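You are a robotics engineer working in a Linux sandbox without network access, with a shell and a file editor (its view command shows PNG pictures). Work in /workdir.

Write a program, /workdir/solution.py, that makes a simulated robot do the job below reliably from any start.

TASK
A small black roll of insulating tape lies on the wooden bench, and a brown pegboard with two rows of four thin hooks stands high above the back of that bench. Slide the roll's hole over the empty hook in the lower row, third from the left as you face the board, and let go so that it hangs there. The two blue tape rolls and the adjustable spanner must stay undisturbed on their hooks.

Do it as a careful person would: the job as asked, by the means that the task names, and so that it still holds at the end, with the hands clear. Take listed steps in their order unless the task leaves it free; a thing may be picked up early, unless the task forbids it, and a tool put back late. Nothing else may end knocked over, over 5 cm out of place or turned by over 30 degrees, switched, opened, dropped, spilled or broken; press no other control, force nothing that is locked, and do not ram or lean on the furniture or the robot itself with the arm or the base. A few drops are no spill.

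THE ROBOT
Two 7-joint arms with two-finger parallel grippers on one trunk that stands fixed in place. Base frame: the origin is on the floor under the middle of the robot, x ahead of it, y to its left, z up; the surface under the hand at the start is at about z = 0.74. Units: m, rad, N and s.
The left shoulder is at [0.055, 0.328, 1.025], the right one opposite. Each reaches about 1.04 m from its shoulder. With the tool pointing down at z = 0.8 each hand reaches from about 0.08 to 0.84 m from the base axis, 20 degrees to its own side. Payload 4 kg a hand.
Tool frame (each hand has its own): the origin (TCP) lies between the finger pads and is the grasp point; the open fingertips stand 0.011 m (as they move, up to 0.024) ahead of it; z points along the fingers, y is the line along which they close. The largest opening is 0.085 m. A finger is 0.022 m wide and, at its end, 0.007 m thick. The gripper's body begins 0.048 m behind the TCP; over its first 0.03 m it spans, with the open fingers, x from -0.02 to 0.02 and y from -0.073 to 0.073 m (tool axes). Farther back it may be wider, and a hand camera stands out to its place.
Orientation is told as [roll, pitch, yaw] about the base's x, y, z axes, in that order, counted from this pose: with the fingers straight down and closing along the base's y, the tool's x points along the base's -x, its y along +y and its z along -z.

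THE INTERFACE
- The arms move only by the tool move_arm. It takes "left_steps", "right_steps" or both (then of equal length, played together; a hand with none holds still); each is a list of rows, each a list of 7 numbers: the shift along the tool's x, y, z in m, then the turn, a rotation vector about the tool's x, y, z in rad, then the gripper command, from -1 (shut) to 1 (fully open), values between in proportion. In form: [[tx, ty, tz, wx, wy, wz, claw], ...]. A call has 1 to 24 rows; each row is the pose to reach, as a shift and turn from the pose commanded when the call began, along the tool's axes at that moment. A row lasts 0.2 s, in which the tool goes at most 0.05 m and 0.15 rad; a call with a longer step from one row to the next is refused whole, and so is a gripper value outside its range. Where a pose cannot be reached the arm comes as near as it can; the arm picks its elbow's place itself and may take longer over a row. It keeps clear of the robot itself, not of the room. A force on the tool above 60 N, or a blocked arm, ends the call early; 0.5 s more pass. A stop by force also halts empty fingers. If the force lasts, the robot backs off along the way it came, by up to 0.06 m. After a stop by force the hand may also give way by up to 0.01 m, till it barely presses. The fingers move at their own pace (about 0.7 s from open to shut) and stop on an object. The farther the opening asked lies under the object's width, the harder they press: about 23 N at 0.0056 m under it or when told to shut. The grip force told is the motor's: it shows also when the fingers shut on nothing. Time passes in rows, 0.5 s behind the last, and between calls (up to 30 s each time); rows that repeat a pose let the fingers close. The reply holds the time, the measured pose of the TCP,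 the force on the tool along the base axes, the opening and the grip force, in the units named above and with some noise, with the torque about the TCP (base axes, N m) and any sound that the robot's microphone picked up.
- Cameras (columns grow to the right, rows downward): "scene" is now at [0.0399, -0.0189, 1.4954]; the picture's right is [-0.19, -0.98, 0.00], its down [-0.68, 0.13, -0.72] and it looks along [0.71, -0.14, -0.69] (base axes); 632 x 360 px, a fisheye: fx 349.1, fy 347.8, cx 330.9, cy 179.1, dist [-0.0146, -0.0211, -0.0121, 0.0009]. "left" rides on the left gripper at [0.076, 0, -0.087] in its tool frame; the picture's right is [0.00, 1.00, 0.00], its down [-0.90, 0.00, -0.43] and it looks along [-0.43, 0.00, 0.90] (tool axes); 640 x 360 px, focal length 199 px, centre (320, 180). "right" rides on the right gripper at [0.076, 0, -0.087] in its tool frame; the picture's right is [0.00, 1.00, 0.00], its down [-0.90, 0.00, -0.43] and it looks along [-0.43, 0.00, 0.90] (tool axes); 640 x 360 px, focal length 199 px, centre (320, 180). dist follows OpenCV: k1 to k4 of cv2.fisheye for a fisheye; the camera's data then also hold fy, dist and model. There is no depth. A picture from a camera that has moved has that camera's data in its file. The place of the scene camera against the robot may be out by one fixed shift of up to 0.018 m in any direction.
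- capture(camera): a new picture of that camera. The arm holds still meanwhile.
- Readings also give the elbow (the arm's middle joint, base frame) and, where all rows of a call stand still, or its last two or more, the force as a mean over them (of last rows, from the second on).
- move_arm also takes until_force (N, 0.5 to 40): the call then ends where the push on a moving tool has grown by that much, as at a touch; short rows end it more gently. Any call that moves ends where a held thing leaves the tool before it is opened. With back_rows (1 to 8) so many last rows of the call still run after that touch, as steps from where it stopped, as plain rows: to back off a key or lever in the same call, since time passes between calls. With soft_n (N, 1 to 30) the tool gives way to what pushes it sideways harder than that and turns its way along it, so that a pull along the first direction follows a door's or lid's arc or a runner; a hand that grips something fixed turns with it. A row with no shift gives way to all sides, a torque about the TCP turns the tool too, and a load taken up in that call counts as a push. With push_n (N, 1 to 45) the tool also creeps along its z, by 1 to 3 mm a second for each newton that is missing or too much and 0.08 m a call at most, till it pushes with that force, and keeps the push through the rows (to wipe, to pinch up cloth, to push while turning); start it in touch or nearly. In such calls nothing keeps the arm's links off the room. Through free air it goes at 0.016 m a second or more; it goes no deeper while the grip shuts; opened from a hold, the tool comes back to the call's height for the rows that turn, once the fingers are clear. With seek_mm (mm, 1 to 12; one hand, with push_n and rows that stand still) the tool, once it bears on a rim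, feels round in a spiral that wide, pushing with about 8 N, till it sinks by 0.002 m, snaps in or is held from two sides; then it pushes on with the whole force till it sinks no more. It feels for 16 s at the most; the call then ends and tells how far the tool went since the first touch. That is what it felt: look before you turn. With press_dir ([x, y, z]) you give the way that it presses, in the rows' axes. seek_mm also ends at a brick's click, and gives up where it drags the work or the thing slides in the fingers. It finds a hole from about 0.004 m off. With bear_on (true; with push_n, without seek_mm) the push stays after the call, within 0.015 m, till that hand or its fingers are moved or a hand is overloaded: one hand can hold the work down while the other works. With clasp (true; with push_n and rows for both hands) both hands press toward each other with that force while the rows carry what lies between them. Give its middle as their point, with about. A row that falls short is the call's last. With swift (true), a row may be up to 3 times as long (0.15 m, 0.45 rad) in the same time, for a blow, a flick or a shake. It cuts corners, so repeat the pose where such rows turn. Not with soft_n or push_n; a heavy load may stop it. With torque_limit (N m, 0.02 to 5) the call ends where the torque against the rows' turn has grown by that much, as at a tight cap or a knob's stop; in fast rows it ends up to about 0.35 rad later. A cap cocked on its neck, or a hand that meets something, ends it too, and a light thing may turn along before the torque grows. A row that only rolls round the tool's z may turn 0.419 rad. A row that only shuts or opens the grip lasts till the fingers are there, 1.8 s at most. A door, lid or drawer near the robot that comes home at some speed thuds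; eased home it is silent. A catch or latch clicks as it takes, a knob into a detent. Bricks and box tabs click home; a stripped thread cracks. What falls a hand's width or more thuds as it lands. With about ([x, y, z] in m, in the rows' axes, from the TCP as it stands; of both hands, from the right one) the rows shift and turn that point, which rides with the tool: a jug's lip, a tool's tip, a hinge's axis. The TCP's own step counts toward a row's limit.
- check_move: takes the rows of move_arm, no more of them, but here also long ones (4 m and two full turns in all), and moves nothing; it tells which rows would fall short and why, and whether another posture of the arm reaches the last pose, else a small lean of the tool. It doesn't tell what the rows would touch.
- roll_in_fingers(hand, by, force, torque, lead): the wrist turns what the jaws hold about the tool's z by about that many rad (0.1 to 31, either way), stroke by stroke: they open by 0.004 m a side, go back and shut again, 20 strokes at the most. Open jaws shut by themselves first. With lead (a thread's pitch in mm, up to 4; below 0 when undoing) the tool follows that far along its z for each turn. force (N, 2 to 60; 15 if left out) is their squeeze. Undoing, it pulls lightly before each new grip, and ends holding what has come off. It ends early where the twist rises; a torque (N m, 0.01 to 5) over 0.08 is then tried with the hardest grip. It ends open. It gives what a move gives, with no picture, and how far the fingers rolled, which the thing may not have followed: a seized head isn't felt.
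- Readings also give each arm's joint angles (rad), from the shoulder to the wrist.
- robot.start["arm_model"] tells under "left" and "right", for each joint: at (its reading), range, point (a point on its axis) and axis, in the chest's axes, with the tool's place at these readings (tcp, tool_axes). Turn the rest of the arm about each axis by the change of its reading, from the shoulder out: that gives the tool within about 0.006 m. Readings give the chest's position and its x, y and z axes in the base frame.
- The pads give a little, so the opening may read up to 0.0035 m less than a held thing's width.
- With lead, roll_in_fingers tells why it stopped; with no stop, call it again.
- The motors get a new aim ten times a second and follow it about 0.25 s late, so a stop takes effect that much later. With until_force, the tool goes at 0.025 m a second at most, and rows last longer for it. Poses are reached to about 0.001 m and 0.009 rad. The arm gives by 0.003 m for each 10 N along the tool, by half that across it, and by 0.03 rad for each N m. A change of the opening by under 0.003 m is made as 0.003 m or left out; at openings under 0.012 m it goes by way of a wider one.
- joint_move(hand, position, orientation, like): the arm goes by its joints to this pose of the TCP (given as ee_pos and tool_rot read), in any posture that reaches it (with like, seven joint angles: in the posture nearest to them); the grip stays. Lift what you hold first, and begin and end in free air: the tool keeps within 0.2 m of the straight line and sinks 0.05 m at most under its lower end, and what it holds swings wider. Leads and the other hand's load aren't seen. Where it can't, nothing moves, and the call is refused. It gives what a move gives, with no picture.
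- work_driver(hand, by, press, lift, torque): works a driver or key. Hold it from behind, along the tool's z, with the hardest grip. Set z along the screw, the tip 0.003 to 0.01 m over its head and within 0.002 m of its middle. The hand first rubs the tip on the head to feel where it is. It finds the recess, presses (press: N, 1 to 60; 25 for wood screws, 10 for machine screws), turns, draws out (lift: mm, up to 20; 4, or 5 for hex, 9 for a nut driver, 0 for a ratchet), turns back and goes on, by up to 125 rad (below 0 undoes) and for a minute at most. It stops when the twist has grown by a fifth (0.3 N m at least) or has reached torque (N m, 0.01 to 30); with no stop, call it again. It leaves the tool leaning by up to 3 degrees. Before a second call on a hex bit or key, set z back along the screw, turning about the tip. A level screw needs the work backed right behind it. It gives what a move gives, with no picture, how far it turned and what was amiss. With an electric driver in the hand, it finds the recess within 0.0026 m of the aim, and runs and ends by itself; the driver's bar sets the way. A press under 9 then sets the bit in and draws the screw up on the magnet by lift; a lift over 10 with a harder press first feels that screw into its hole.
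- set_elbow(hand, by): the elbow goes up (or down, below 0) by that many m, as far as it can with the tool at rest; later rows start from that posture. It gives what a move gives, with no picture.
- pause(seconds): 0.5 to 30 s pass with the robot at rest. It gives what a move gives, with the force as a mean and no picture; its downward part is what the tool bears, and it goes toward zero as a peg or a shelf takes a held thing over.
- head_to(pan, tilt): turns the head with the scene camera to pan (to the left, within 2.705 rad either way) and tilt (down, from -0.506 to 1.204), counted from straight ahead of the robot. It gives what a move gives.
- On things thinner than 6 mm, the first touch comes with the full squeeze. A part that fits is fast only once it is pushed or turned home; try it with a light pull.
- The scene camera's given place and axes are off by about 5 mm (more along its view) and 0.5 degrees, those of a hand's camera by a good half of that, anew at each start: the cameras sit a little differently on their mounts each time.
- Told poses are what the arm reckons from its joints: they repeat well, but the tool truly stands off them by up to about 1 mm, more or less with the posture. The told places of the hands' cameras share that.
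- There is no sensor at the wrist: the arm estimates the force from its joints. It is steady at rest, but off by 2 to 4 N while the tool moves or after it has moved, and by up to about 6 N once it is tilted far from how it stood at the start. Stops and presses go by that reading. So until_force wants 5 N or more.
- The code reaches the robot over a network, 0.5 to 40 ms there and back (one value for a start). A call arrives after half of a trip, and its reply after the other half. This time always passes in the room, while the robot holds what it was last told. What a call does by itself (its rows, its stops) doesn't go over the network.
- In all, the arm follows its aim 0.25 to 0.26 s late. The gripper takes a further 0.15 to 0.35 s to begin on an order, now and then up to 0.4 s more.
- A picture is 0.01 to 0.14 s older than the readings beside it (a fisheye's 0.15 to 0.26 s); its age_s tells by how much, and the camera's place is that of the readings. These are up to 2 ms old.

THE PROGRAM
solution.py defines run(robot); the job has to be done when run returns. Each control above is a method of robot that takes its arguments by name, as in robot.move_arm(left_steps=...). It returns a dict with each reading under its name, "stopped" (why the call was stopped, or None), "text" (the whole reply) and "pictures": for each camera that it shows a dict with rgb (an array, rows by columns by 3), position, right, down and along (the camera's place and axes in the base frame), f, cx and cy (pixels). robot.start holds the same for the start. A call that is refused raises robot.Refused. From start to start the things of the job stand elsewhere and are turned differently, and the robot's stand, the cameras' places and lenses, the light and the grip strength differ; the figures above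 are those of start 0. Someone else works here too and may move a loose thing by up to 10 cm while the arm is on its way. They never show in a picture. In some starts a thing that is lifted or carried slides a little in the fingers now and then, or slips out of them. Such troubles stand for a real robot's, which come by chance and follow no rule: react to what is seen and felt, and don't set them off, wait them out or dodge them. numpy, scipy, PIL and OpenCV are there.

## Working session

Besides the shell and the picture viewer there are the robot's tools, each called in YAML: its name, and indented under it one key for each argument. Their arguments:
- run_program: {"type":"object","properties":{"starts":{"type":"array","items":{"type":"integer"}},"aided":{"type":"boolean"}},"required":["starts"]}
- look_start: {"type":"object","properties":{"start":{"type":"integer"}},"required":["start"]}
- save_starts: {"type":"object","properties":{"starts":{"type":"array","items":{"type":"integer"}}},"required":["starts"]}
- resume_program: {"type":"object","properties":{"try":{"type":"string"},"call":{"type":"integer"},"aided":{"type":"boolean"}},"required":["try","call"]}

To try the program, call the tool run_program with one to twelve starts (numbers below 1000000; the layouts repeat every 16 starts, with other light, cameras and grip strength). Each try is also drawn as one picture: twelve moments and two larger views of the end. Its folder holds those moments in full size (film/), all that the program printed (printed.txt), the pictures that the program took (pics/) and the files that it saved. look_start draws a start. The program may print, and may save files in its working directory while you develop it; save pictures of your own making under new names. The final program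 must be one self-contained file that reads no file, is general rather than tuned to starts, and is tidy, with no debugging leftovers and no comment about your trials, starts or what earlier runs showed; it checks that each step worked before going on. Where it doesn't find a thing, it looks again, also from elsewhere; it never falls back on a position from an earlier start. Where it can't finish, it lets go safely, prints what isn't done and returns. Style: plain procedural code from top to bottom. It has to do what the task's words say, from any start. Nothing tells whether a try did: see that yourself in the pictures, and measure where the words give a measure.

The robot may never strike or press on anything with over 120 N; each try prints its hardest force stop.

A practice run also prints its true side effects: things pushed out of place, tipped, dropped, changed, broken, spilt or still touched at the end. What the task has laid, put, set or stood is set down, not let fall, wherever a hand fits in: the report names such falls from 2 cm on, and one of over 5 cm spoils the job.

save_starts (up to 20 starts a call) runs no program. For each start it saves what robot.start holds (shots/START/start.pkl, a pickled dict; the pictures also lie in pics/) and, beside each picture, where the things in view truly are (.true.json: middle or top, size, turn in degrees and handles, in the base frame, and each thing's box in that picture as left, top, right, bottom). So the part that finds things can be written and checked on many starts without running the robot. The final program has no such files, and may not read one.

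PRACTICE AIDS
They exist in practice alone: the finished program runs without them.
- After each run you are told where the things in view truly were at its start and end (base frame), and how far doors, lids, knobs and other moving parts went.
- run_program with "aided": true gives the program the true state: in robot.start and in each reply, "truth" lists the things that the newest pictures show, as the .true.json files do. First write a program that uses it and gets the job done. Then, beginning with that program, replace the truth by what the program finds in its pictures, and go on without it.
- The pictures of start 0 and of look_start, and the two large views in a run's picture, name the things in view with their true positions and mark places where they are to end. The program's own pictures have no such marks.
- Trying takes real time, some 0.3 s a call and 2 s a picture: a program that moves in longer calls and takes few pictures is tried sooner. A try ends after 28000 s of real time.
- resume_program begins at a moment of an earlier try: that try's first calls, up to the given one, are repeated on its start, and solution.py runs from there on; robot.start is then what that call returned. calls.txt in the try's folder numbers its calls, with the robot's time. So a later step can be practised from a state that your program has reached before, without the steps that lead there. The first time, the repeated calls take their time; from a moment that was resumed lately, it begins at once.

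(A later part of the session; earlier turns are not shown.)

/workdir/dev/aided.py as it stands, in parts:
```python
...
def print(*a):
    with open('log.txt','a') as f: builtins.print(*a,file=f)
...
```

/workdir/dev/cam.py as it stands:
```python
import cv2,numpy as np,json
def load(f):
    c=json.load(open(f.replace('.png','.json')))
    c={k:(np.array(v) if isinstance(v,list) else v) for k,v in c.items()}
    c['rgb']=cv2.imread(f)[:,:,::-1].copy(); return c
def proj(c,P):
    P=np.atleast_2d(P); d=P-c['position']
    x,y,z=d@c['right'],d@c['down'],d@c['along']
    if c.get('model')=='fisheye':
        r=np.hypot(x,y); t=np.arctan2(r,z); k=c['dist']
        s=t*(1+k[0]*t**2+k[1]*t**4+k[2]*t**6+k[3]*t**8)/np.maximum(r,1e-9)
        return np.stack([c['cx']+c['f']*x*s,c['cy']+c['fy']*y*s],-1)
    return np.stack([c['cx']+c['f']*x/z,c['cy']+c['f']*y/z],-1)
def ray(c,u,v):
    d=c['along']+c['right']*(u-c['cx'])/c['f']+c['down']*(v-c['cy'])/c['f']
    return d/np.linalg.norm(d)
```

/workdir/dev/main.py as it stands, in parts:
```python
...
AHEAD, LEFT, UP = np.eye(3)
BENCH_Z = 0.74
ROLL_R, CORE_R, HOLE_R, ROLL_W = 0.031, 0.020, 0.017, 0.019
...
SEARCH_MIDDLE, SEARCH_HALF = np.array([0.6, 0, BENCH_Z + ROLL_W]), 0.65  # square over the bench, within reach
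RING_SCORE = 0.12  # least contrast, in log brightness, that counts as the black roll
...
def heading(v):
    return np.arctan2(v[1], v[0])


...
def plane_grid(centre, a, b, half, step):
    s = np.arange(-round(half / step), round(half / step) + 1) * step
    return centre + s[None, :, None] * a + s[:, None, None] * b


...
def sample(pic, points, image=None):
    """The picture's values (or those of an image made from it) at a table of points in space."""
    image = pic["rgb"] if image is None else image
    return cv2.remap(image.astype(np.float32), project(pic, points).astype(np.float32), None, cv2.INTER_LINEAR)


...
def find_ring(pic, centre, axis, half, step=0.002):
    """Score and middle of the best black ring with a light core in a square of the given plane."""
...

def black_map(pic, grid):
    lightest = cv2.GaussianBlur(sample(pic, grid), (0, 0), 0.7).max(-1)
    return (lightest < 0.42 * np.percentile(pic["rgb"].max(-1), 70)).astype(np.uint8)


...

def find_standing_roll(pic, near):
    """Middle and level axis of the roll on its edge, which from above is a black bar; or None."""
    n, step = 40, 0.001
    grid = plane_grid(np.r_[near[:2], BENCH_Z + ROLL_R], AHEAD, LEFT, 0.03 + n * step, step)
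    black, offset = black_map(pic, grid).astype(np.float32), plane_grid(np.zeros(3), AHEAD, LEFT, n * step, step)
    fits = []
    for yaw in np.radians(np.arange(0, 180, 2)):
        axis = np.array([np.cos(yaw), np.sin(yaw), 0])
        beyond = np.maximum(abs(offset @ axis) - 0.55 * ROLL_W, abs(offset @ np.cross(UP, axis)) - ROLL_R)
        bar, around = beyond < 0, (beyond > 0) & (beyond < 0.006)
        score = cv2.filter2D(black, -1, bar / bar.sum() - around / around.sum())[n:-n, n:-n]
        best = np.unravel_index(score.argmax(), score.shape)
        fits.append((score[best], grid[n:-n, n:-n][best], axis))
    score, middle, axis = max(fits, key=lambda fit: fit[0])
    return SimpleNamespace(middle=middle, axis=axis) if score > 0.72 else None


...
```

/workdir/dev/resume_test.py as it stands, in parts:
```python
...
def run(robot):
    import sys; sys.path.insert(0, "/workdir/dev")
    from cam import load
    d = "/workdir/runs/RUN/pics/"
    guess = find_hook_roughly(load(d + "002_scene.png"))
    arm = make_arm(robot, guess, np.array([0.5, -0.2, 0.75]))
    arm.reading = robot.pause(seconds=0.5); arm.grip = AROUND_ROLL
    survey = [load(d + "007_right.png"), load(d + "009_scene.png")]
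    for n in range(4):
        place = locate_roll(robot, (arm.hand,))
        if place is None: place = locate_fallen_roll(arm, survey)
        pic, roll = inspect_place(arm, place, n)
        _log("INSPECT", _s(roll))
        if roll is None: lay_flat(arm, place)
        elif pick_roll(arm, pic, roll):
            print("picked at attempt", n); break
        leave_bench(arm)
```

run_program:
  starts: [245,241,242,248,249,252]
  aided: true

```text
start 245: the program ran to its end; ended at 538 s after 380 calls; force stops 0; side effects: table tape is still touched; table tape was dropped, not set down; picture: runs/018_start245/film.png
truly, at the start (base frame, m): insulating tape middle [0.511, -0.104, 0.749], turned 100.0 degrees; bottom third pegboard hook top [0.964, -0.064, 1.426], turned -90.0 degrees; masking tape middle [0.974, -0.064, 1.542], turned 80.0 degrees; masking tape middle [0.974, 0.164, 1.389], turned 79.0 degrees; adjustable spanner middle [0.984, -0.32, 1.328], turned -175.0 degrees; ground jumper middle [0.426, -0.344, 0.748], turned -89.0 degrees; ground jumper middle [0.426, -0.297, 0.748], turned -88.0 degrees; ground jumper middle [0.426, -0.391, 0.748], turned -92.0 degrees; ground jumper middle [0.426, -0.25, 0.748], turned -93.0 degrees; battery pack middle [0.54, 0.28, 0.773], turned -84.0 degrees; spanner middle [0.526, -0.44, 0.744], turned 8.0 degrees; battery pack middle [0.55, 0.165, 0.773], turned -97.0 degrees; tag press lever middle [0.796, 0.451, 1.076], turned to -0.0 degrees (shut 0.0, open 70.0)
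truly, at the end (base frame, m): insulating tape middle [0.477, -0.214, 0.85], turned 141.0 degrees; bottom third pegboard hook top [0.964, -0.064, 1.426], turned -90.0 degrees; masking tape middle [0.974, -0.064, 1.542], turned 80.0 degrees; masking tape middle [0.974, 0.164, 1.389], turned 79.0 degrees; adjustable spanner middle [0.984, -0.32, 1.328], turned -175.0 degrees; ground jumper middle [0.426, -0.251, 0.748], turned -94.0 degrees; ground jumper middle [0.426, -0.297, 0.748], turned -88.0 degrees; ground jumper middle [0.426, -0.344, 0.748], turned -89.0 degrees; ground jumper middle [0.426, -0.391, 0.748], turned -92.0 degrees; cordless screwdriver middle [0.561, -0.002, 0.759], turned -8.0 degrees; spanner middle [0.526, -0.44, 0.744], turned 8.0 degrees; lug crimper ram middle [0.8, -0.11, 0.97], slid to -0.0 (shut 0.0, open 0.057); lug crimper lever middle [0.796, -0.179, 1.076], turned to -0.0 degrees (shut 0.0, open 70.0); battery pack middle [0.55, 0.165, 0.773], turned -97.0 degrees; battery pack middle [0.54, 0.28, 0.773], turned -84.0 degrees; tag press lever middle [0.796, 0.451, 1.076], turned to -0.0 degrees (shut 0.0, open 70.0)
truly, parts that move: tag press lever turns from 0 (shut) to 70 (open) degrees: -0 at the start, -0 to -0 on the way, -0 at the end; lug crimper lever turns from 0 (shut) to 70 (open) degrees: -0 at the start, -0 to -0 on the way, -0 at the end; lug crimper ram slides from 0 (shut) to 57 (open) mm: -0 at the start, -0 to -0 on the way, -0 at the end; cordless screwdriver trigger slides from 0 (shut) to 4 (open) mm: -0 at the start, -0 to -0 on the way, -0 at the end; cordless screwdriver direction switch turns from 0 (shut) to 50 (open) degrees: -0 at the start, -0 to -0 on the way, -0 at the end; depth test block left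 screw slides from 0 (shut) to 18 (open) mm: 0 at the start, 0 to 0 on the way, 0 at the end
n=2;.n=2;.[0.49,-0.13,0.77,90]n=2;..[0.45,-0.28,0.76,0][0.52,-0.24,0.76,163]..n=2;.......

start 241: the program ran to its end; ended at 495 s after 351 calls; force stops 0; side effects: table tape is still touched; table tape was dropped, not set down; picture: runs/018_start241/film.png
truly, at the start (base frame, m): insulating tape middle [0.461, -0.09, 0.749], turned -142.0 degrees; bottom third pegboard hook top [0.964, -0.014, 1.426], turned -90.0 degrees; masking tape middle [0.974, -0.014, 1.542], turned 80.0 degrees; masking tape middle [0.974, 0.214, 1.389], turned 79.0 degrees; adjustable spanner middle [0.984, -0.27, 1.328], turned -175.0 degrees; ground jumper middle [0.384, -0.341, 0.748], turned -92.0 degrees; ground jumper middle [0.384, -0.294, 0.748], turned -89.0 degrees; ground jumper middle [0.384, -0.247, 0.748], turned -88.0 degrees; battery pack middle [0.54, 0.33, 0.773], turned -84.0 degrees; ground jumper middle [0.384, -0.2, 0.748], turned -93.0 degrees; spanner middle [0.484, -0.39, 0.744], turned 8.0 degrees; battery pack middle [0.55, 0.215, 0.773], turned -97.0 degrees
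truly, at the end (base frame, m): insulating tape middle [0.553, -0.088, 0.85], turned -117.0 degrees; bottom third pegboard hook top [0.964, -0.014, 1.426], turned -90.0 degrees; masking tape middle [0.974, -0.014, 1.542], turned 80.0 degrees; masking tape middle [0.974, 0.214, 1.389], turned 79.0 degrees; adjustable spanner middle [0.984, -0.27, 1.328], turned -175.0 degrees; cordless screwdriver trigger middle [0.564, 0.021, 0.759], slid to -0.0 (shut 0.0, open 0.004); cordless screwdriver direction switch middle [0.574, 0.042, 0.787], turned to -0.0 degrees (shut 0.0, open 50.0); cordless screwdriver middle [0.561, 0.048, 0.759], turned -8.0 degrees; ground jumper middle [0.378, -0.199, 0.748], turned -93.0 degrees; ground jumper middle [0.384, -0.247, 0.748], turned -88.0 degrees; lug crimper ram middle [0.8, -0.06, 0.97], slid to -0.0 (shut 0.0, open 0.057); ground jumper middle [0.384, -0.294, 0.748], turned -89.0 degrees; battery pack middle [0.55, 0.215, 0.773], turned -97.0 degrees; ground jumper middle [0.384, -0.341, 0.748], turned -92.0 degrees; spanner middle [0.484, -0.39, 0.744], turned 8.0 degrees; lug crimper lever middle [0.796, -0.129, 1.076], turned to -0.0 degrees (shut 0.0, open 70.0)
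truly, parts that move: lug crimper lever turns from 0 (shut) to 70 (open) degrees: -0 at the start, -0 to -0 on the way, -0 at the end; lug crimper ram slides from 0 (shut) to 57 (open) mm: -0 at the start, -0 to -0 on the way, -0 at the end; cordless screwdriver trigger slides from 0 (shut) to 4 (open) mm: -0 at the start, -0 to -0 on the way, -0 at the end; cordless screwdriver direction switch turns from 0 (shut) to 50 (open) degrees: -0 at the start, -0 to -0 on the way, -0 at the end; depth test block left screw slides from 0 (shut) to 18 (open) mm: 0 at the start, 0 to 0 on the way, 0 at the end; depth test block middle screw slides from 0 (shut) to 18 (open) mm: 0 at the start, 0 to 0 on the way, 0 at the end; depth test block right screw slides from 0 (shut) to 18 (open) mm: 0 at the start, 0 to 0 on the way, 0 at the end
n=2;.....[0.55,-0.15,0.77,90]n=2;..........

start 242: the program ran to its end; ended at 301 s after 213 calls; force stops 0; side effects: table tape on the floor; table tape was dropped, not set down; picture: runs/018_start242/film.png
truly, at the start (base frame, m): insulating tape middle [0.501, 0.011, 0.749], turned 25.0 degrees; bottom third pegboard hook top [0.964, 0.036, 1.426], turned -90.0 degrees; masking tape middle [0.974, 0.036, 1.542], turned 80.0 degrees; masking tape middle [0.974, 0.264, 1.389], turned 79.0 degrees; adjustable spanner middle [0.984, -0.22, 1.328], turned -175.0 degrees; battery pack middle [0.54, 0.38, 0.773], turned -84.0 degrees; battery pack middle [0.55, 0.265, 0.773], turned -97.0 degrees; ground jumper middle [0.504, -0.291, 0.748], turned -92.0 degrees; ground jumper middle [0.504, -0.244, 0.748], turned -89.0 degrees; ground jumper middle [0.504, -0.197, 0.748], turned -88.0 degrees; ground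 jumper middle [0.504, -0.15, 0.748], turned -93.0 degrees
truly, at the end (base frame, m): bottom third pegboard hook top [0.964, 0.036, 1.426], turned -90.0 degrees; masking tape middle [0.974, 0.036, 1.542], turned 80.0 degrees; masking tape middle [0.974, 0.264, 1.389], turned 79.0 degrees; adjustable spanner middle [0.984, -0.22, 1.328], turned -175.0 degrees; battery pack middle [0.55, 0.265, 0.773], turned -97.0 degrees; cordless screwdriver middle [0.561, 0.098, 0.759], turned -8.0 degrees; cordless screwdriver trigger middle [0.564, 0.07, 0.759], slid to -0.0 (shut 0.0, open 0.004); battery pack middle [0.54, 0.38, 0.773], turned -84.0 degrees; lug crimper ram middle [0.8, -0.01, 0.97], slid to -0.0 (shut 0.0, open 0.057); ground jumper middle [0.504, -0.291, 0.748], turned -92.0 degrees; lug crimper lever middle [0.796, -0.079, 1.076], turned to -0.0 degrees (shut 0.0, open 70.0); ground jumper middle [0.504, -0.244, 0.748], turned -89.0 degrees; ground jumper middle [0.504, -0.197, 0.748], turned -88.0 degrees; ground jumper middle [0.504, -0.15, 0.748], turned -93.0 degrees
truly, parts that move: cordless screwdriver trigger slides from 0 (shut) to 4 (open) mm: -0 at the start, -0 to -0 on the way, -0 at the end; lug crimper ram slides from 0 (shut) to 57 (open) mm: -0 at the start, -0 to -0 on the way, -0 at the end; lug crimper lever turns from 0 (shut) to 70 (open) degrees: -0 at the start, -0 to -0 on the way, -0 at the end; cordless screwdriver direction switch turns from 0 (shut) to 50 (open) degrees: -0 at the start, -0 to -0 on the way, -0 at the end; tag press ram slides from 0 (shut) to 57 (open) mm: -0 at the start, -0 to -0 on the way, -0 at the end; tag press word dial turns from 0 (shut) to 120 (open) degrees: -0 at the start, -0 to -0 on the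 way, -0 at the end; tag press lever turns from 0 (shut) to 70 (open) degrees: -0 at the start, -0 to -0 on the way, -0 at the end
n=2;.[0.51,0.12,0.79,0][0.54,0.1,0.79,0].n=2;.n=2;.[1.38,0.1,0.03,90]FAIL

start 248: the program ran to its end; ended at 201 s after 150 calls; force stops 0; side effects: table tape was dropped, not set down; picture: runs/018_start248/film.png
truly, at the start (base frame, m): insulating tape middle [0.56, -0.095, 0.749], turned -43.0 degrees; bottom third pegboard hook top [0.964, 0.036, 1.426], turned -90.0 degrees; masking tape middle [0.974, 0.036, 1.542], turned 80.0 degrees; masking tape middle [0.974, 0.264, 1.389], turned 79.0 degrees; adjustable spanner middle [0.984, -0.22, 1.328], turned -175.0 degrees; battery pack middle [0.54, 0.38, 0.773], turned -84.0 degrees; battery pack middle [0.55, 0.265, 0.773], turned -97.0 degrees; ground jumper middle [0.57, -0.323, 0.748], turned -92.0 degrees; ground jumper middle [0.57, -0.276, 0.748], turned -89.0 degrees; ground jumper middle [0.57, -0.229, 0.748], turned -88.0 degrees
truly, at the end (base frame, m): insulating tape middle [0.47, 0.163, 0.771], turned 58.0 degrees; bottom third pegboard hook top [0.964, 0.036, 1.426], turned -90.0 degrees; masking tape middle [0.974, 0.036, 1.542], turned 80.0 degrees; masking tape middle [0.974, 0.264, 1.389], turned 79.0 degrees; adjustable spanner middle [0.984, -0.22, 1.328], turned -175.0 degrees; cordless screwdriver direction switch middle [0.574, 0.092, 0.787], turned to -0.0 degrees (shut 0.0, open 50.0); battery pack middle [0.55, 0.265, 0.773], turned -97.0 degrees; cordless screwdriver middle [0.561, 0.098, 0.759], turned -8.0 degrees; cordless screwdriver trigger middle [0.564, 0.071, 0.759], slid to -0.0 (shut 0.0, open 0.004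); battery pack middle [0.54, 0.38, 0.773], turned -84.0 degrees; lug crimper ram middle [0.8, -0.01, 0.97], slid to -0.0 (shut 0.0, open 0.057); lug crimper lever middle [0.796, -0.079, 1.076], turned to -0.0 degrees (shut 0.0, open 70.0); ground jumper middle [0.57, -0.323, 0.748], turned -92.0 degrees; ground jumper middle [0.57, -0.276, 0.748], turned -89.0 degrees; ground jumper middle [0.57, -0.229, 0.748], turned -88.0 degrees
truly, parts that move: cordless screwdriver trigger slides from 0 (shut) to 4 (open) mm: -0 at the start, -0 to -0 on the way, -0 at the end; lug crimper ram slides from 0 (shut) to 57 (open) mm: -0 at the start, -0 to -0 on the way, -0 at the end; lug crimper lever turns from 0 (shut) to 70 (open) degrees: -0 at the start, -0 to -0 on the way, -0 at the end; cordless screwdriver direction switch turns from 0 (shut) to 50 (open) degrees: -0 at the start, -0 to -0 on the way, -0 at the end
..[0.47,0.16,0.77,90]FAIL

start 249: the program ran to its end; ended at 500 s after 356 calls; force stops 0; side effects: table tape is still touched; table tape was dropped, not set down; picture: runs/018_start249/film.png
truly, at the start (base frame, m): insulating tape middle [0.717, -0.211, 0.749], turned -47.0 degrees; bottom third pegboard hook top [0.964, -0.014, 1.426], turned -90.0 degrees; masking tape middle [0.974, -0.014, 1.542], turned 80.0 degrees; masking tape middle [0.974, 0.214, 1.389], turned 79.0 degrees; adjustable spanner middle [0.984, -0.27, 1.328], turned -175.0 degrees; battery pack middle [0.54, 0.33, 0.773], turned -84.0 degrees; battery pack middle [0.55, 0.215, 0.773], turned -97.0 degrees; ground jumper middle [0.57, -0.305, 0.748], turned -92.0 degrees; ground jumper middle [0.57, -0.258, 0.748], turned -89.0 degrees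; ground jumper middle [0.57, -0.211, 0.748], turned -88.0 degrees
truly, at the end (base frame, m): insulating tape middle [0.472, -0.154, 0.858], turned -97.0 degrees; bottom third pegboard hook top [0.964, -0.014, 1.426], turned -90.0 degrees; masking tape middle [0.974, -0.014, 1.542], turned 80.0 degrees; masking tape middle [0.974, 0.214, 1.389], turned 79.0 degrees; adjustable spanner middle [0.984, -0.27, 1.328], turned -175.0 degrees; ground jumper middle [0.57, -0.164, 0.748], turned -93.0 degrees; ground jumper middle [0.571, -0.215, 0.748], turned -83.0 degrees; ground jumper middle [0.57, -0.258, 0.748], turned -89.0 degrees; ground jumper middle [0.57, -0.305, 0.748], turned -92.0 degrees; cordless screwdriver trigger middle [0.564, 0.021, 0.759], slid to -0.0 (shut 0.0, open 0.004); cordless screwdriver direction switch middle [0.574, 0.042, 0.787], turned to -0.0 degrees (shut 0.0, open 50.0); cordless screwdriver middle [0.561, 0.048, 0.759], turned -8.0 degrees; spanner middle [0.67, -0.354, 0.744], turned 8.0 degrees; lug crimper ram middle [0.8, -0.06, 0.97], slid to -0.0 (shut 0.0, open 0.057); battery pack middle [0.55, 0.215, 0.773], turned -97.0 degrees; lug crimper lever middle [0.796, -0.129, 1.076], turned to -0.0 degrees (shut 0.0, open 70.0)
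truly, parts that move: lug crimper lever turns from 0 (shut) to 70 (open) degrees: -0 at the start, -0 to -0 on the way, -0 at the end; lug crimper ram slides from 0 (shut) to 57 (open) mm: -0 at the start, -0 to -0 on the way, -0 at the end; cordless screwdriver trigger slides from 0 (shut) to 4 (open) mm: -0 at the start, -0 to -0 on the way, -0 at the end; depth test block left screw slides from 0 (shut) to 18 (open) mm: 0 at the start, 0 to 0 on the way, 0 at the end; depth test block middle screw slides from 0 (shut) to 18 (open) mm: 0 at the start, 0 to 0 on the way, 0 at the end; depth test block right screw slides from 0 (shut) to 18 (open) mm: 0 at the start, 0 to 0 on the way, 0 at the end; cordless screwdriver direction switch turns from 0 (shut) to 50 (open) degrees: -0 at the start, -0 to -0 on the way, -0 at the end
.[0.46,-0.21,0.75,3][0.49,-0.18,0.76,160]n=2;.[0.55,-0.26,0.76,0]....[0.44,-0.11,0.77,90]n=2;....[0.46,-0.19,0.75,3][0.47,-0.15,0.76,17]

start 252: the program ran to its end; ended at 469 s after 338 calls; force stops 0; side effects: table tape is still touched; table tape was dropped, not set down; picture: runs/018_start252/film.png
truly, at the start (base frame, m): insulating tape middle [0.595, -0.185, 0.749], turned 35.0 degrees; bottom third pegboard hook top [0.964, -0.064, 1.426], turned -90.0 degrees; masking tape middle [0.974, -0.064, 1.542], turned 80.0 degrees; masking tape middle [0.974, 0.164, 1.389], turned 79.0 degrees; adjustable spanner middle [0.984, -0.32, 1.328], turned -175.0 degrees; ground jumper middle [0.414, -0.344, 0.748], turned -89.0 degrees; ground jumper middle [0.414, -0.297, 0.748], turned -88.0 degrees; ground jumper middle [0.414, -0.391, 0.748], turned -92.0 degrees; ground jumper middle [0.414, -0.25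, 0.748], turned -93.0 degrees; battery pack middle [0.54, 0.28, 0.773], turned -84.0 degrees; spanner middle [0.514, -0.44, 0.744], turned 8.0 degrees; battery pack middle [0.55, 0.165, 0.773], turned -97.0 degrees; tag press lever middle [0.796, 0.451, 1.076], turned to -0.0 degrees (shut 0.0, open 70.0)
truly, at the end (base frame, m): insulating tape middle [0.543, -0.273, 0.85], turned 20.0 degrees; bottom third pegboard hook top [0.964, -0.064, 1.426], turned -90.0 degrees; masking tape middle [0.974, -0.064, 1.542], turned 80.0 degrees; masking tape middle [0.974, 0.164, 1.389], turned 79.0 degrees; adjustable spanner middle [0.984, -0.32, 1.328], turned -175.0 degrees; ground jumper middle [0.414, -0.25, 0.748], turned -93.0 degrees; ground jumper middle [0.414, -0.297, 0.748], turned -88.0 degrees; ground jumper middle [0.414, -0.344, 0.748], turned -89.0 degrees; ground jumper middle [0.414, -0.391, 0.748], turned -92.0 degrees; spanner middle [0.514, -0.44, 0.744], turned 8.0 degrees; cordless screwdriver trigger middle [0.564, -0.029, 0.759], slid to -0.0 (shut 0.0, open 0.004); cordless screwdriver direction switch middle [0.574, -0.008, 0.787], turned to -0.0 degrees (shut 0.0, open 50.0); cordless screwdriver middle [0.561, -0.001, 0.759], turned -8.0 degrees; lug crimper ram middle [0.8, -0.11, 0.97], slid to -0.0 (shut 0.0, open 0.057); lug crimper lever middle [0.796, -0.179, 1.076], turned to -0.0 degrees (shut 0.0, open 70.0); battery pack middle [0.54, 0.28, 0.773], turned -84.0 degrees
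truly, parts that move: tag press lever turns from 0 (shut) to 70 (open) degrees: -0 at the start, -0 to -0 on the way, -0 at the end; lug crimper lever turns from 0 (shut) to 70 (open) degrees: -0 at the start, -0 to -0 on the way, -0 at the end; lug crimper ram slides from 0 (shut) to 57 (open) mm: -0 at the start, -0 to -0 on the way, -0 at the end; cordless screwdriver trigger slides from 0 (shut) to 4 (open) mm: -0 at the start, -0 to -0 on the way, -0 at the end; depth test block left screw slides from 0 (shut) to 18 (open) mm: 0 at the start, 0 to 0 on the way, 0 at the end; depth test block middle screw slides from 0 (shut) to 18 (open) mm: 0 at the start, 0 to 0 on the way, 0 at the end; cordless screwdriver direction switch turns from 0 (shut) to 50 (open) degrees: -0 at the start, -0 to -0 on the way, -0 at the end; depth test block right screw slides from 0 (shut) to 18 (open) mm: 0 at the start, 0 to 0 on the way, 0 at the end
........n=2;..n=2;....[0.46,-0.22,0.76,162].
```

```bash
cd /workdir; for s in 248; do n=$(grep -c TRUTH runs/018_start$s/log.txt); awk -v K=$n '/TRUTH/{n++} n==K' runs/018_start$s/log.txt | sed -E 's/ F=\[[^]]*\]//' | tr -s ' ' | cut -c1-260 | head -34; done; ls runs/018_start248/pics/*.png | tail -5
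```

```text
TRUTH [{'name': 'insulating tape', 'centre': [0.47, 0.163, 0.771], 'size': [0.062, 0.062, 0.019], 'yaw': 58.0, 'tilt': 90, 'foot_top_z': [0.729, 0.813]}]
locate_roll None cpu=5.06
set_grip None t=110.9 p=[0.484 0.1909 1.065 ] q=[ 0.02 0.05 -0.31 1.84 0.04 0.82 -0.03] o=0.0792 None 
find_new_black [0.472 0.156 0.759] cpu=0.92
travel True t=114.6 p=[0.3858 0.1908 0.9585] err=[-0.2 -0.7 0.1] q=[ 0.05 -0.03 -0.34 2.31 -0.03 0.41 0.02] o=0.0792 None 
see_roll_on_bench None 
travel True t=119.9 p=[0.4425 0.1684 0.8973] err=[ 0.2 0.2 -0.7] q=[ 0.23 0.25 -0.2 2.27 0.29 0.2 -0.29] o=0.0792 None 
find_standing_roll None 
lay_flat None 
set_grip None t=121.9 p=[0.4425 0.1685 0.8975] q=[ 0.23 0.25 -0.2 2.27 0.29 0.2 -0.29] o=0.0792 None 
travel True t=123.5 p=[0.4832 0.1907 1.0655] err=[-0.4 -0.1 0.5] q=[ 0.03 0.05 -0.31 1.85 0.04 0.81 -0.04] o=0.0792 None 
leave_bench None 
locate_roll None cpu=4.95
set_grip None t=136.2 p=[0.4831 0.1903 1.0655] q=[ 0.03 0.05 -0.31 1.85 0.04 0.81 -0.04] o=0.0792 None 
find_new_black [0.474 0.158 0.759] cpu=1.22
travel True t=140.2 p=[0.3839 0.1809 0.9589] err=[-0.1 -0.5 0.5] q=[ 0.11 -0.01 -0.4 2.3 0.23 0.44 -0.44] o=0.0792 None 
see_roll_on_bench None 
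travel True t=145.6 p=[0.4448 0.1709 0.8978] err=[ 0.6 0.8 -0.2] q=[ 0.1 0.27 -0.35 2.26 0.5 0.22 -0.5 ] o=0.0792 None 
find_standing_roll None 
lay_flat None 
set_grip None t=147.6 p=[0.4446 0.1709 0.8978] q=[ 0.1 0.27 -0.35 2.26 0.5 0.22 -0.5 ] o=0.0792 None 
travel True t=149.1 p=[0.4825 0.19 1.0644] err=[-1.1 -0.8 -0.6] q=[-0.24 0.06 -0.6 1.84 0.07 0.81 -0.06] o=0.0792 None 
leave_bench None 
locate_roll None cpu=5.22
set_grip None t=162.1 p=[0.4828 0.1896 1.0649] q=[-0.24 0.06 -0.6 1.84 0.07 0.81 -0.07] o=0.0792 None 
find_new_black [0.472 0.158 0.759] cpu=0.86
travel True t=166.0 p=[0.3799 0.1696 0.9589] err=[ 0.1 -0. 0.5] q=[-0.05 0.03 -0.7 2.27 0.47 0.52 -0.88] o=0.0792 None 
see_roll_on_bench None 
travel True t=171.3 p=[0.4417 0.1707 0.8973] err=[-0.6 0.6 -0.7] q=[-0.06 0.29 -0.56 2.26 0.77 0.26 -0.78] o=0.0792 None 
find_standing_roll None 
lay_flat None 
set_grip None t=173.3 p=[0.4417 0.1708 0.8975] q=[-0.06 0.29 -0.55 2.26 0.77 0.26 -0.78] o=0.0792 None 
travel True t=174.9 p=[0.4834 0.1916 1.065 ] err=[-0.2 0.8 0. ] q=[-0.59 0.11 -0.98 1.83 0.15 0.82 -0.14] o=0.0792 None 
leave_bench None 
runs/018_start248/pics/154_scene.png
runs/018_start248/pics/156_left.png
runs/018_start248/pics/158_scene.png
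runs/018_start248/pics/160_left.png
runs/018_start248/pics/162_left.png
```

```bash
cd /workdir && cat > dev/t_stand.py <<'EOF'
import sys; sys.path.insert(0,'dev')
from main import *
from cam import load
pic=load('runs/018_start248/pics/162_left.png'); near=np.array([0.472,0.156,0.759])
grid = plane_grid(np.r_[near[:2], BENCH_Z + ROLL_R], AHEAD, LEFT, 0.07, 0.001)
im=sample(pic,grid).astype(np.uint8)
b=black_map(pic,grid)
print(np.percentile(pic["rgb"].max(-1), 70), im.max(-1)[60:85:2,40:100:4])
tile=np.hstack([cv2.resize(x,(360,360),interpolation=cv2.INTER_NEAREST) for x in (im,np.dstack([b*255]*3))])
cv2.imwrite('dev/out.png',np.hstack([pic['rgb'],tile])[:,:,::-1])
EOF
python3 dev/t_stand.py
```

```text
225.0 [[199 205  68  42  36  28  29  32  75  87  97 105 106 109 118]
 [200 201  99  34  33  29  25  48  77  83  95 109 112 117 123]
 [200 199 144  28  30  27  39  95 116  81 100 117 118 127 134]
 [199 198 185  24  25  27  82 118 151  85 100 119 124 138 146]
 [200 194 183  56  29  76 108 143 130  86 102 117 134 146 152]
 [199 193 180 108  61 102 137 143  88  68 110 123 137 148 161]
 [198 192 176 152  96 125 143 102  50  42 116 122 140 149 164]
 [196 194 175 166 117 142 110  54  35  36 109 123 142 151 166]
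 [194 191 173 164 142 124  66  37  34  45  94 126 138 150 166]
 [197 193 173 163 149  76  38  34  42  59  70 126 142 153 166]
 [197 191 176 163 163  41  31  39  56  67  63 133 143 151 169]
 [195 190 179 163 167  63  37  51  65  65  59 117 142 152 169]
 [196 193 181 165 163 114  47  63  69  58  47  74 143 154 167]]
```

View /workdir/dev/out.png

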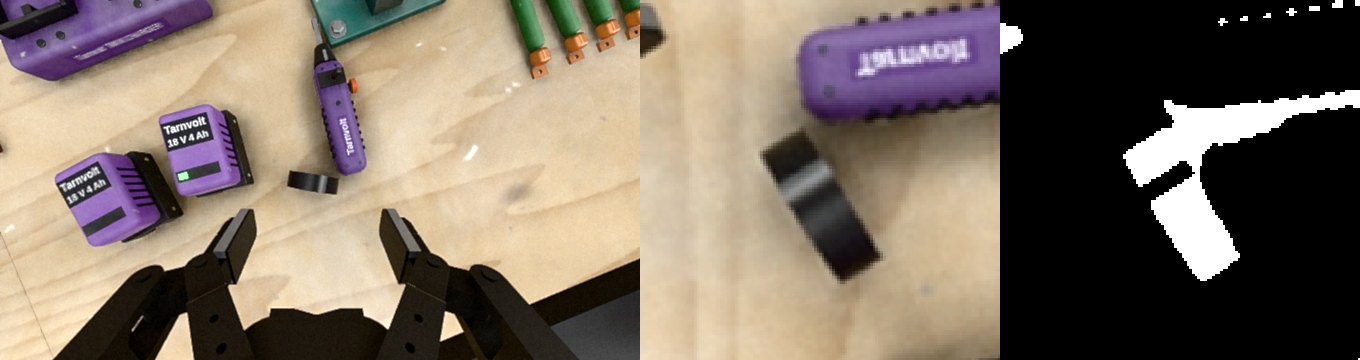

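```bash
cd /workdir && cat > dev/t_stand2.py <<'EOF'
import sys,glob,re,os; sys.path.insert(0,'dev')
import main
from main import *
from cam import load
import ast
def fit(pic, near, mode):
    n, step = 40, 0.001
    grid = plane_grid(np.r_[near[:2], BENCH_Z + ROLL_R], AHEAD, LEFT, 0.03 + n * step, step)
    offset = plane_grid(np.zeros(3), AHEAD, LEFT, n * step, step)
    if mode == 0: black = black_map(pic, grid).astype(np.float32)
    else:
        light = cv2.GaussianBlur(sample(pic, grid), (0, 0), 0.7).max(-1) / np.percentile(pic["rgb"].max(-1), 70)
        black = np.clip((0.65 - light) / 0.45, 0, 1) if mode == 1 else np.clip((0.5 - light) / 0.3, 0, 1)
        black = black.astype(np.float32)
    fits = []
    for yaw in np.radians(np.arange(0, 180, 2)):
        axis = np.array([np.cos(yaw), np.sin(yaw), 0])
        beyond = np.maximum(abs(offset @ axis) - 0.55 * ROLL_W, abs(offset @ np.cross(UP, axis)) - ROLL_R)
        bar, around = beyond < 0, (beyond > 0) & (beyond < 0.006)
        score = cv2.filter2D(black, -1, bar / bar.sum() - around / around.sum())[n:-n, n:-n]
        best = np.unravel_index(score.argmax(), score.shape)
        fits.append((score[best], grid[n:-n, n:-n][best], axis))
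    return max(fits, key=lambda fit: fit[0])
for run in sorted(glob.glob('runs/01[3458]_*')):
    truths=[]
    for l in open(run+'/log.txt'):
        if l.startswith('TRUTH'):
            truths+= [t for t in ast.literal_eval(l[6:]) if t.get('tilt',0)%180>35 and t.get('tilt',0)%180<145]
    for t in truths:
      for f in sorted(glob.glob(run+'/pics/*_right.png')+glob.glob(run+'/pics/*_left.png')):
        pic=load(f); c=np.array(t['centre'])
        if np.linalg.norm(pic['position'][:2]-c[:2])<0.02 and abs(pic['position'][2]-1.009)<0.01:
            out=[]
            for mode in range(3):
                s,m,a=fit(pic,np.r_[pic['position'][:2],0.759],mode)
                out.append(f"{s:.2f} {((m-c)*1000).round()[:2]} {(np.degrees(heading(a))-t['yaw'])%180-90:.0f}")
            print(f[5:17],t['tilt'],' | '.join(out)); break
EOF
python3 dev/t_stand2.py
```

```text
014_start240 90 0.90 [1. 1.] 1 | 0.82 [-0.  1.] 1 | 0.84 [1. 1.] 1
015_start241 90 0.94 [-5.  2.] -1 | 0.84 [-5.  2.] -1 | 0.80 [-5.  2.] -1
015_start241 90 0.87 [-5.  1.] 1 | 0.84 [-5.  1.] 1 | 0.82 [-5.  1.] 1
015_start245 90 0.83 [-1.  3.] 1 | 0.77 [-1.  3.] 1 | 0.75 [-1.  3.] 1
015_start247 90 0.85 [ 1. -2.] 0 | 0.73 [ 1. -2.] 0 | 0.70 [ 1. -2.] 0
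015_start247 47 0.63 [ 9. 20.] -63 | 0.49 [ 5. 22.] -47 | 0.55 [ 8. 19.] -59
018_start241 90 0.86 [-5.  2.] 0 | 0.84 [-5.  2.] 0 | 0.82 [-5.  2.] 0
018_start245 90 0.89 [-1.  2.] -1 | 0.85 [-1.  3.] -1 | 0.83 [0. 3.] -1
018_start248 90 0.71 [2. 3.] 2 | 0.67 [2. 3.] 0 | 0.67 [2. 3.] 0
018_start249 90 0.94 [ 1. -2.] 0 | 0.88 [ 2. -2.] 0 | 0.91 [ 2. -2.] 0
```

```bash
cd /workdir && python3 - <<'EOF'
s=open('dev/main.py').read()
old=s[s.index('def black_map'):s.index('def find_standing_roll')]
new='''def blackness(pic, grid):
    """From 0 where the picture is as light as the wood to 1 where it is as dark as the tape."""
    light = cv2.GaussianBlur(sample(pic, grid), (0, 0), 0.7).max(-1) / np.percentile(pic["rgb"].max(-1), 70)
    return np.clip((0.65 - light) / 0.45, 0, 1).astype(np.float32)


def find_new_black(before, after):
    """The place on the bench that has turned black between two pictures from one pose, or None."""
    grid = plane_grid(SEARCH_MIDDLE, AHEAD, LEFT, SEARCH_HALF, 0.002)
    score, face = find_ring(before, SEARCH_MIDDLE, UP, SEARCH_HALF)
    others = cv2.dilate(blackness(before, grid), np.ones((7, 7), np.uint8)) > 0.5
    if score > RING_SCORE:
        others[np.linalg.norm(grid - face, axis=-1) < ROLL_R + 0.015] = False
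    density = cv2.GaussianBlur(((blackness(after, grid) > 0.5) & ~others).astype(np.float32), (0, 0), 8)
    best = np.unravel_index(density.argmax(), density.shape)
    return grid[best] if density[best] > 0.25 else None


'''
s=s.replace(old,new)
s=s.replace("black, offset = black_map(pic, grid).astype(np.float32), plane_grid","black, offset = blackness(pic, grid), plane_grid")
s=s.replace("if score > 0.72 else None","if score > 0.58 else None")
open('dev/main.py','w').write(s)
EOF
grep -n black_map dev/main.py; ls runs/018_start248/pics/*.png | head -8; grep -E " (9[5-9]|10[0-9]|11[01])\.[0-9] s" runs/018_start248/calls.txt | tr '\n' ';'
(cat dev/main.py dev/wrap.py; sed 's/RUN/018_start248/; s/007_right.png/007_" + arm.hand + ".png/' dev/resume_test.py) > solution.py; tail -18 solution.py
```

```text
runs/018_start248/pics/000_left.png
runs/018_start248/pics/000_right.png
runs/018_start248/pics/000_scene.png
runs/018_start248/pics/002_scene.png
runs/018_start248/pics/003_right.png
runs/018_start248/pics/007_left.png
runs/018_start248/pics/009_scene.png
runs/018_start248/pics/010_left.png
60 96.9 s joint_move;61 98.0 s head_to;62 98.0 s capture;63 98.0 s capture;64 100.0 s head_to;65 100.1 s capture;66 102.3 s head_to;67 102.4 s capture;68 105.0 s head_to;69 105.0 s capture;70 107.1 s head_to;71 107.2 s capture;72 109.3 s head_to;73 109.4 s capture;74 110.9 s move_arm;75 110.9 s capture;# ======== resumed recovery experiment (development only) ========
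def run(robot):
    import sys; sys.path.insert(0, "/workdir/dev")
    from cam import load
    d = "/workdir/runs/018_start248/pics/"
    guess = find_hook_roughly(load(d + "002_scene.png"))
    arm = make_arm(robot, guess, np.array([0.5, -0.2, 0.75]))
    arm.reading = robot.pause(seconds=0.5); arm.grip = AROUND_ROLL
    survey = [load(d + "007_" + arm.hand + ".png"), load(d + "009_scene.png")]
    for n in range(4):
        place = locate_roll(robot, (arm.hand,))
        if place is None: place = locate_fallen_roll(arm, survey)
        pic, roll = inspect_place(arm, place, n)
        _log("INSPECT", _s(roll))
        if roll is None: lay_flat(arm, place)
        elif pick_roll(arm, pic, roll):
            print("picked at attempt", n); break
        leave_bench(arm)
```

```bash
cd /workdir && sed -i 's/^    for n in range(4):$/    arm.grasps.append((np.array([0.56, -0.095, 0.7495]), approaches(np.array([0.56, -0.095, 0.7495]), -UP, arm.shoulder)[0][0]))\n    for n in range(4):/' solution.py && tail -12 solution.py | head -5
```

```text
    arm.reading = robot.pause(seconds=0.5); arm.grip = AROUND_ROLL
    survey = [load(d + "007_" + arm.hand + ".png"), load(d + "009_scene.png")]
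    arm.grasps.append((np.array([0.56, -0.095, 0.7495]), approaches(np.array([0.56, -0.095, 0.7495]), -UP, arm.shoulder)[0][0]))
    for n in range(4):
        place = locate_roll(robot, (arm.hand,))
```

resume_program:
  try: "018_start248"
  call: 62

```text
start 248: the program ran to its end; ended at 182 s after 55 calls; force stops 0; side effects: table tape is still touched; table tape was dropped, not set down; picture: runs/019_start248/film.png
truly, at the start (base frame, m): insulating tape middle [0.56, -0.095, 0.749], turned -43.0 degrees; bottom third pegboard hook top [0.964, 0.036, 1.426], turned -90.0 degrees; masking tape middle [0.974, 0.036, 1.542], turned 80.0 degrees; masking tape middle [0.974, 0.264, 1.389], turned 79.0 degrees; adjustable spanner middle [0.984, -0.22, 1.328], turned -175.0 degrees; battery pack middle [0.54, 0.38, 0.773], turned -84.0 degrees; battery pack middle [0.55, 0.265, 0.773], turned -97.0 degrees; ground jumper middle [0.57, -0.323, 0.748], turned -92.0 degrees; ground jumper middle [0.57, -0.276, 0.748], turned -89.0 degrees; ground jumper middle [0.57, -0.229, 0.748], turned -88.0 degrees
truly, at the end (base frame, m): insulating tape middle [0.569, -0.016, 0.849], turned 87.0 degrees; bottom third pegboard hook top [0.964, 0.036, 1.426], turned -90.0 degrees; masking tape middle [0.974, 0.036, 1.542], turned 80.0 degrees; masking tape middle [0.974, 0.264, 1.389], turned 79.0 degrees; adjustable spanner middle [0.984, -0.22, 1.328], turned -175.0 degrees; cordless screwdriver direction switch middle [0.575, 0.092, 0.787], turned to -0.0 degrees (shut 0.0, open 50.0); cordless screwdriver trigger middle [0.565, 0.07, 0.759], slid to -0.0 (shut 0.0, open 0.004); cordless screwdriver middle [0.562, 0.098,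 0.759], turned -8.0 degrees; ground jumper middle [0.57, -0.182, 0.748], turned -93.0 degrees; ground jumper middle [0.57, -0.229, 0.748], turned -88.0 degrees; lug crimper ram middle [0.8, -0.01, 0.97], slid to -0.0 (shut 0.0, open 0.057); ground jumper middle [0.57, -0.276, 0.748], turned -89.0 degrees; battery pack middle [0.55, 0.265, 0.773], turned -97.0 degrees; lug crimper lever middle [0.796, -0.079, 1.076], turned to -0.0 degrees (shut 0.0, open 70.0); ground jumper middle [0.57, -0.323, 0.748], turned -92.0 degrees; spanner middle [0.67, -0.372, 0.744], turned 8.0 degrees
truly, parts that move: cordless screwdriver trigger slides from 0 (shut) to 4 (open) mm: -0 at the start, -0 to -0 on the way, -0 at the end; lug crimper ram slides from 0 (shut) to 57 (open) mm: -0 at the start, -0 to -0 on the way, -0 at the end; lug crimper lever turns from 0 (shut) to 70 (open) degrees: -0 at the start, -0 to -0 on the way, -0 at the end; cordless screwdriver direction switch turns from 0 (shut) to 50 (open) degrees: -0 at the start, -0 to -0 on the way, -0 at the end
picked at attempt 2
```

```bash
cd /workdir; sed -E 's/ q=\[[^]]*\]//' runs/019_start248/log.txt | tr -s ' ' | cut -c1-210 | sed -n '2,40p'
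```

```text
locate_roll None cpu=5.21
set_grip None t=112.1 p=[0.4837 0.191 1.0652] F=[-0.8, 1.6, 0.4] o=0.0792 None 
find_new_black [0.472 0.156 0.759] cpu=0.98
travel True t=115.9 p=[0.3864 0.1906 0.9581] err=[ 0.4 -0.9 -0.3] F=[1.4, 0.4, -0.3] o=0.0792 None 
see_roll_on_bench None 
INSPECT None
travel True t=121.2 p=[0.442 0.1679 0.8973] err=[-0.3 -0.3 -0.7] F=[0.0, 0.9, -0.4] o=0.0792 None 
find_standing_roll {'middle': '[0.472 0.166 0.771]', 'axis': '[-0.848 0.5299 0. ]'} 
travel True t=124.0 p=[0.4717 0.1651 0.8618] err=[-0.3 -0.9 0.8] F=[-0.1, -0.2, -2.6] o=0.0792 None 
travel True t=128.9 p=[0.4716 0.1667 0.7748] err=[-0.4 0.7 -0.2] F=[1.5, 1.5, 0.8] o=0.0792 None 
set_grip None t=130.6 p=[0.4723 0.1668 0.7755] F=[0.1, 0.5, 2.8] o=0.0617 None 
travel True t=131.9 p=[0.4719 0.1665 0.8754] err=[-0.4 -0.3 -0.1] F=[-0.3, 1.2, -1.5] o=0.0617 None 
travel True t=133.9 p=[ 0.5591 -0.0947 0.8693] err=[-0.9 0.3 -0.7] F=[1.0, 2.0, -0.2] o=0.0617 None 
travel True t=140.4 p=[ 0.5612 -0.0951 0.7689] err=[ 1.2 -0.1 1.9] F=[-1.1, 2.3, 1.4] o=0.0617 None 
set_grip None t=141.6 p=[ 0.5598 -0.0952 0.7668] F=[-0.7, 1.5, -1.1] o=0.0787 None 
set_down None 
lay_flat None 
set_grip None t=143.3 p=[ 0.5598 -0.0953 0.7669] F=[-0.7, 1.5, -1.0] o=0.0787 None 
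travel True t=144.9 p=[ 0.5598 -0.0949 0.8699] err=[ 0. 0.4 -0.1] F=[0.8, 1.0, -0.2] o=0.0787 None 
travel True t=147.2 p=[0.4833 0.1914 1.0658] err=[-0.3 0.6 0.8] F=[-0.4, 1.1, 0.3] o=0.0787 None 
leave_bench None 
locate_roll [ 0.564 -0.09 0.7495] cpu=0.90
travel True t=150.3 p=[ 0.4847 -0.0415 0.9473] err=[-0.4 -0.6 -1.6] F=[-0.1, 2.3, -0.6] o=0.0787 None 
see_roll_on_bench {'middle': '[ 0.5654 -0.0935 0.7495]', 'axis': '[-0. -0. -1.]', 'support': '119'} 
INSPECT {'middle': '[ 0.5654 -0.0935 0.7495]', 'axis': '[-0. -0. -1.]', 'support': '119'}
choose_grasp z[ 0.384 -0.176 -0.906] x[ 0.824 -0.377 0.423] 
travel True t=154.8 p=[ 0.5287 -0.0762 0.8771] err=[ 0.1 0.4 -0.3] F=[0.2, 0.2, -0.1] o=0.0787 None 
see_roll_on_bench {'middle': '[ 0.5655 -0.0943 0.7495]', 'axis': '[-0. -0. -1.]', 'support': '143'} 
travel True t=159.3 p=[ 0.5602 -0.0911 0.7947] err=[ 0.7 0.4 -0.2] F=[-2.5, 2.6, 2.1] o=0.0787 None 
see_roll_on_bench None 
pick_roll False cpu=0.31
set_grip None t=161.2 p=[ 0.5601 -0.0911 0.795 ] F=[-2.4, 2.6, 2.1] o=0.0787 None 
travel True t=162.4 p=[ 0.5593 -0.0909 0.8702] err=[-0.8 0.2 0.2] F=[1.4, 1.2, -1.5] o=0.0787 None 
travel True t=164.8 p=[0.4849 0.1896 1.0663] err=[ 1.3 -1.2 1.3] F=[-0.9, -0.7, 0.6] o=0.0787 None 
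leave_bench None 
locate_roll [ 0.57 -0.012 0.7495] cpu=0.63
travel True t=167.4 p=[0.4825 0.0173 0.9483] err=[ 0.7 -0.1 -0.6] F=[0.0, 2.1, 0.6] o=0.0787 None 
see_roll_on_bench {'middle': '[ 0.5694 -0.0152 0.7495]', 'axis': '[-0. -0. -1.]', 'support': '117'} 
INSPECT {'middle': '[ 0.5694 -0.0152 0.7495]', 'axis': '[-0. -0. -1.]', 'support': '117'}
```

```bash
cd /workdir && cp dev/main.py dev/main_v4.py && cat dev/main.py dev/wrap.py > solution.py && python3 -m pyflakes dev/main.py 2>&1 | head; python3 -c "import ast;ast.parse(open('/workdir/solution.py').read())"
```

```text
python3.13: No module named pyflakes
```

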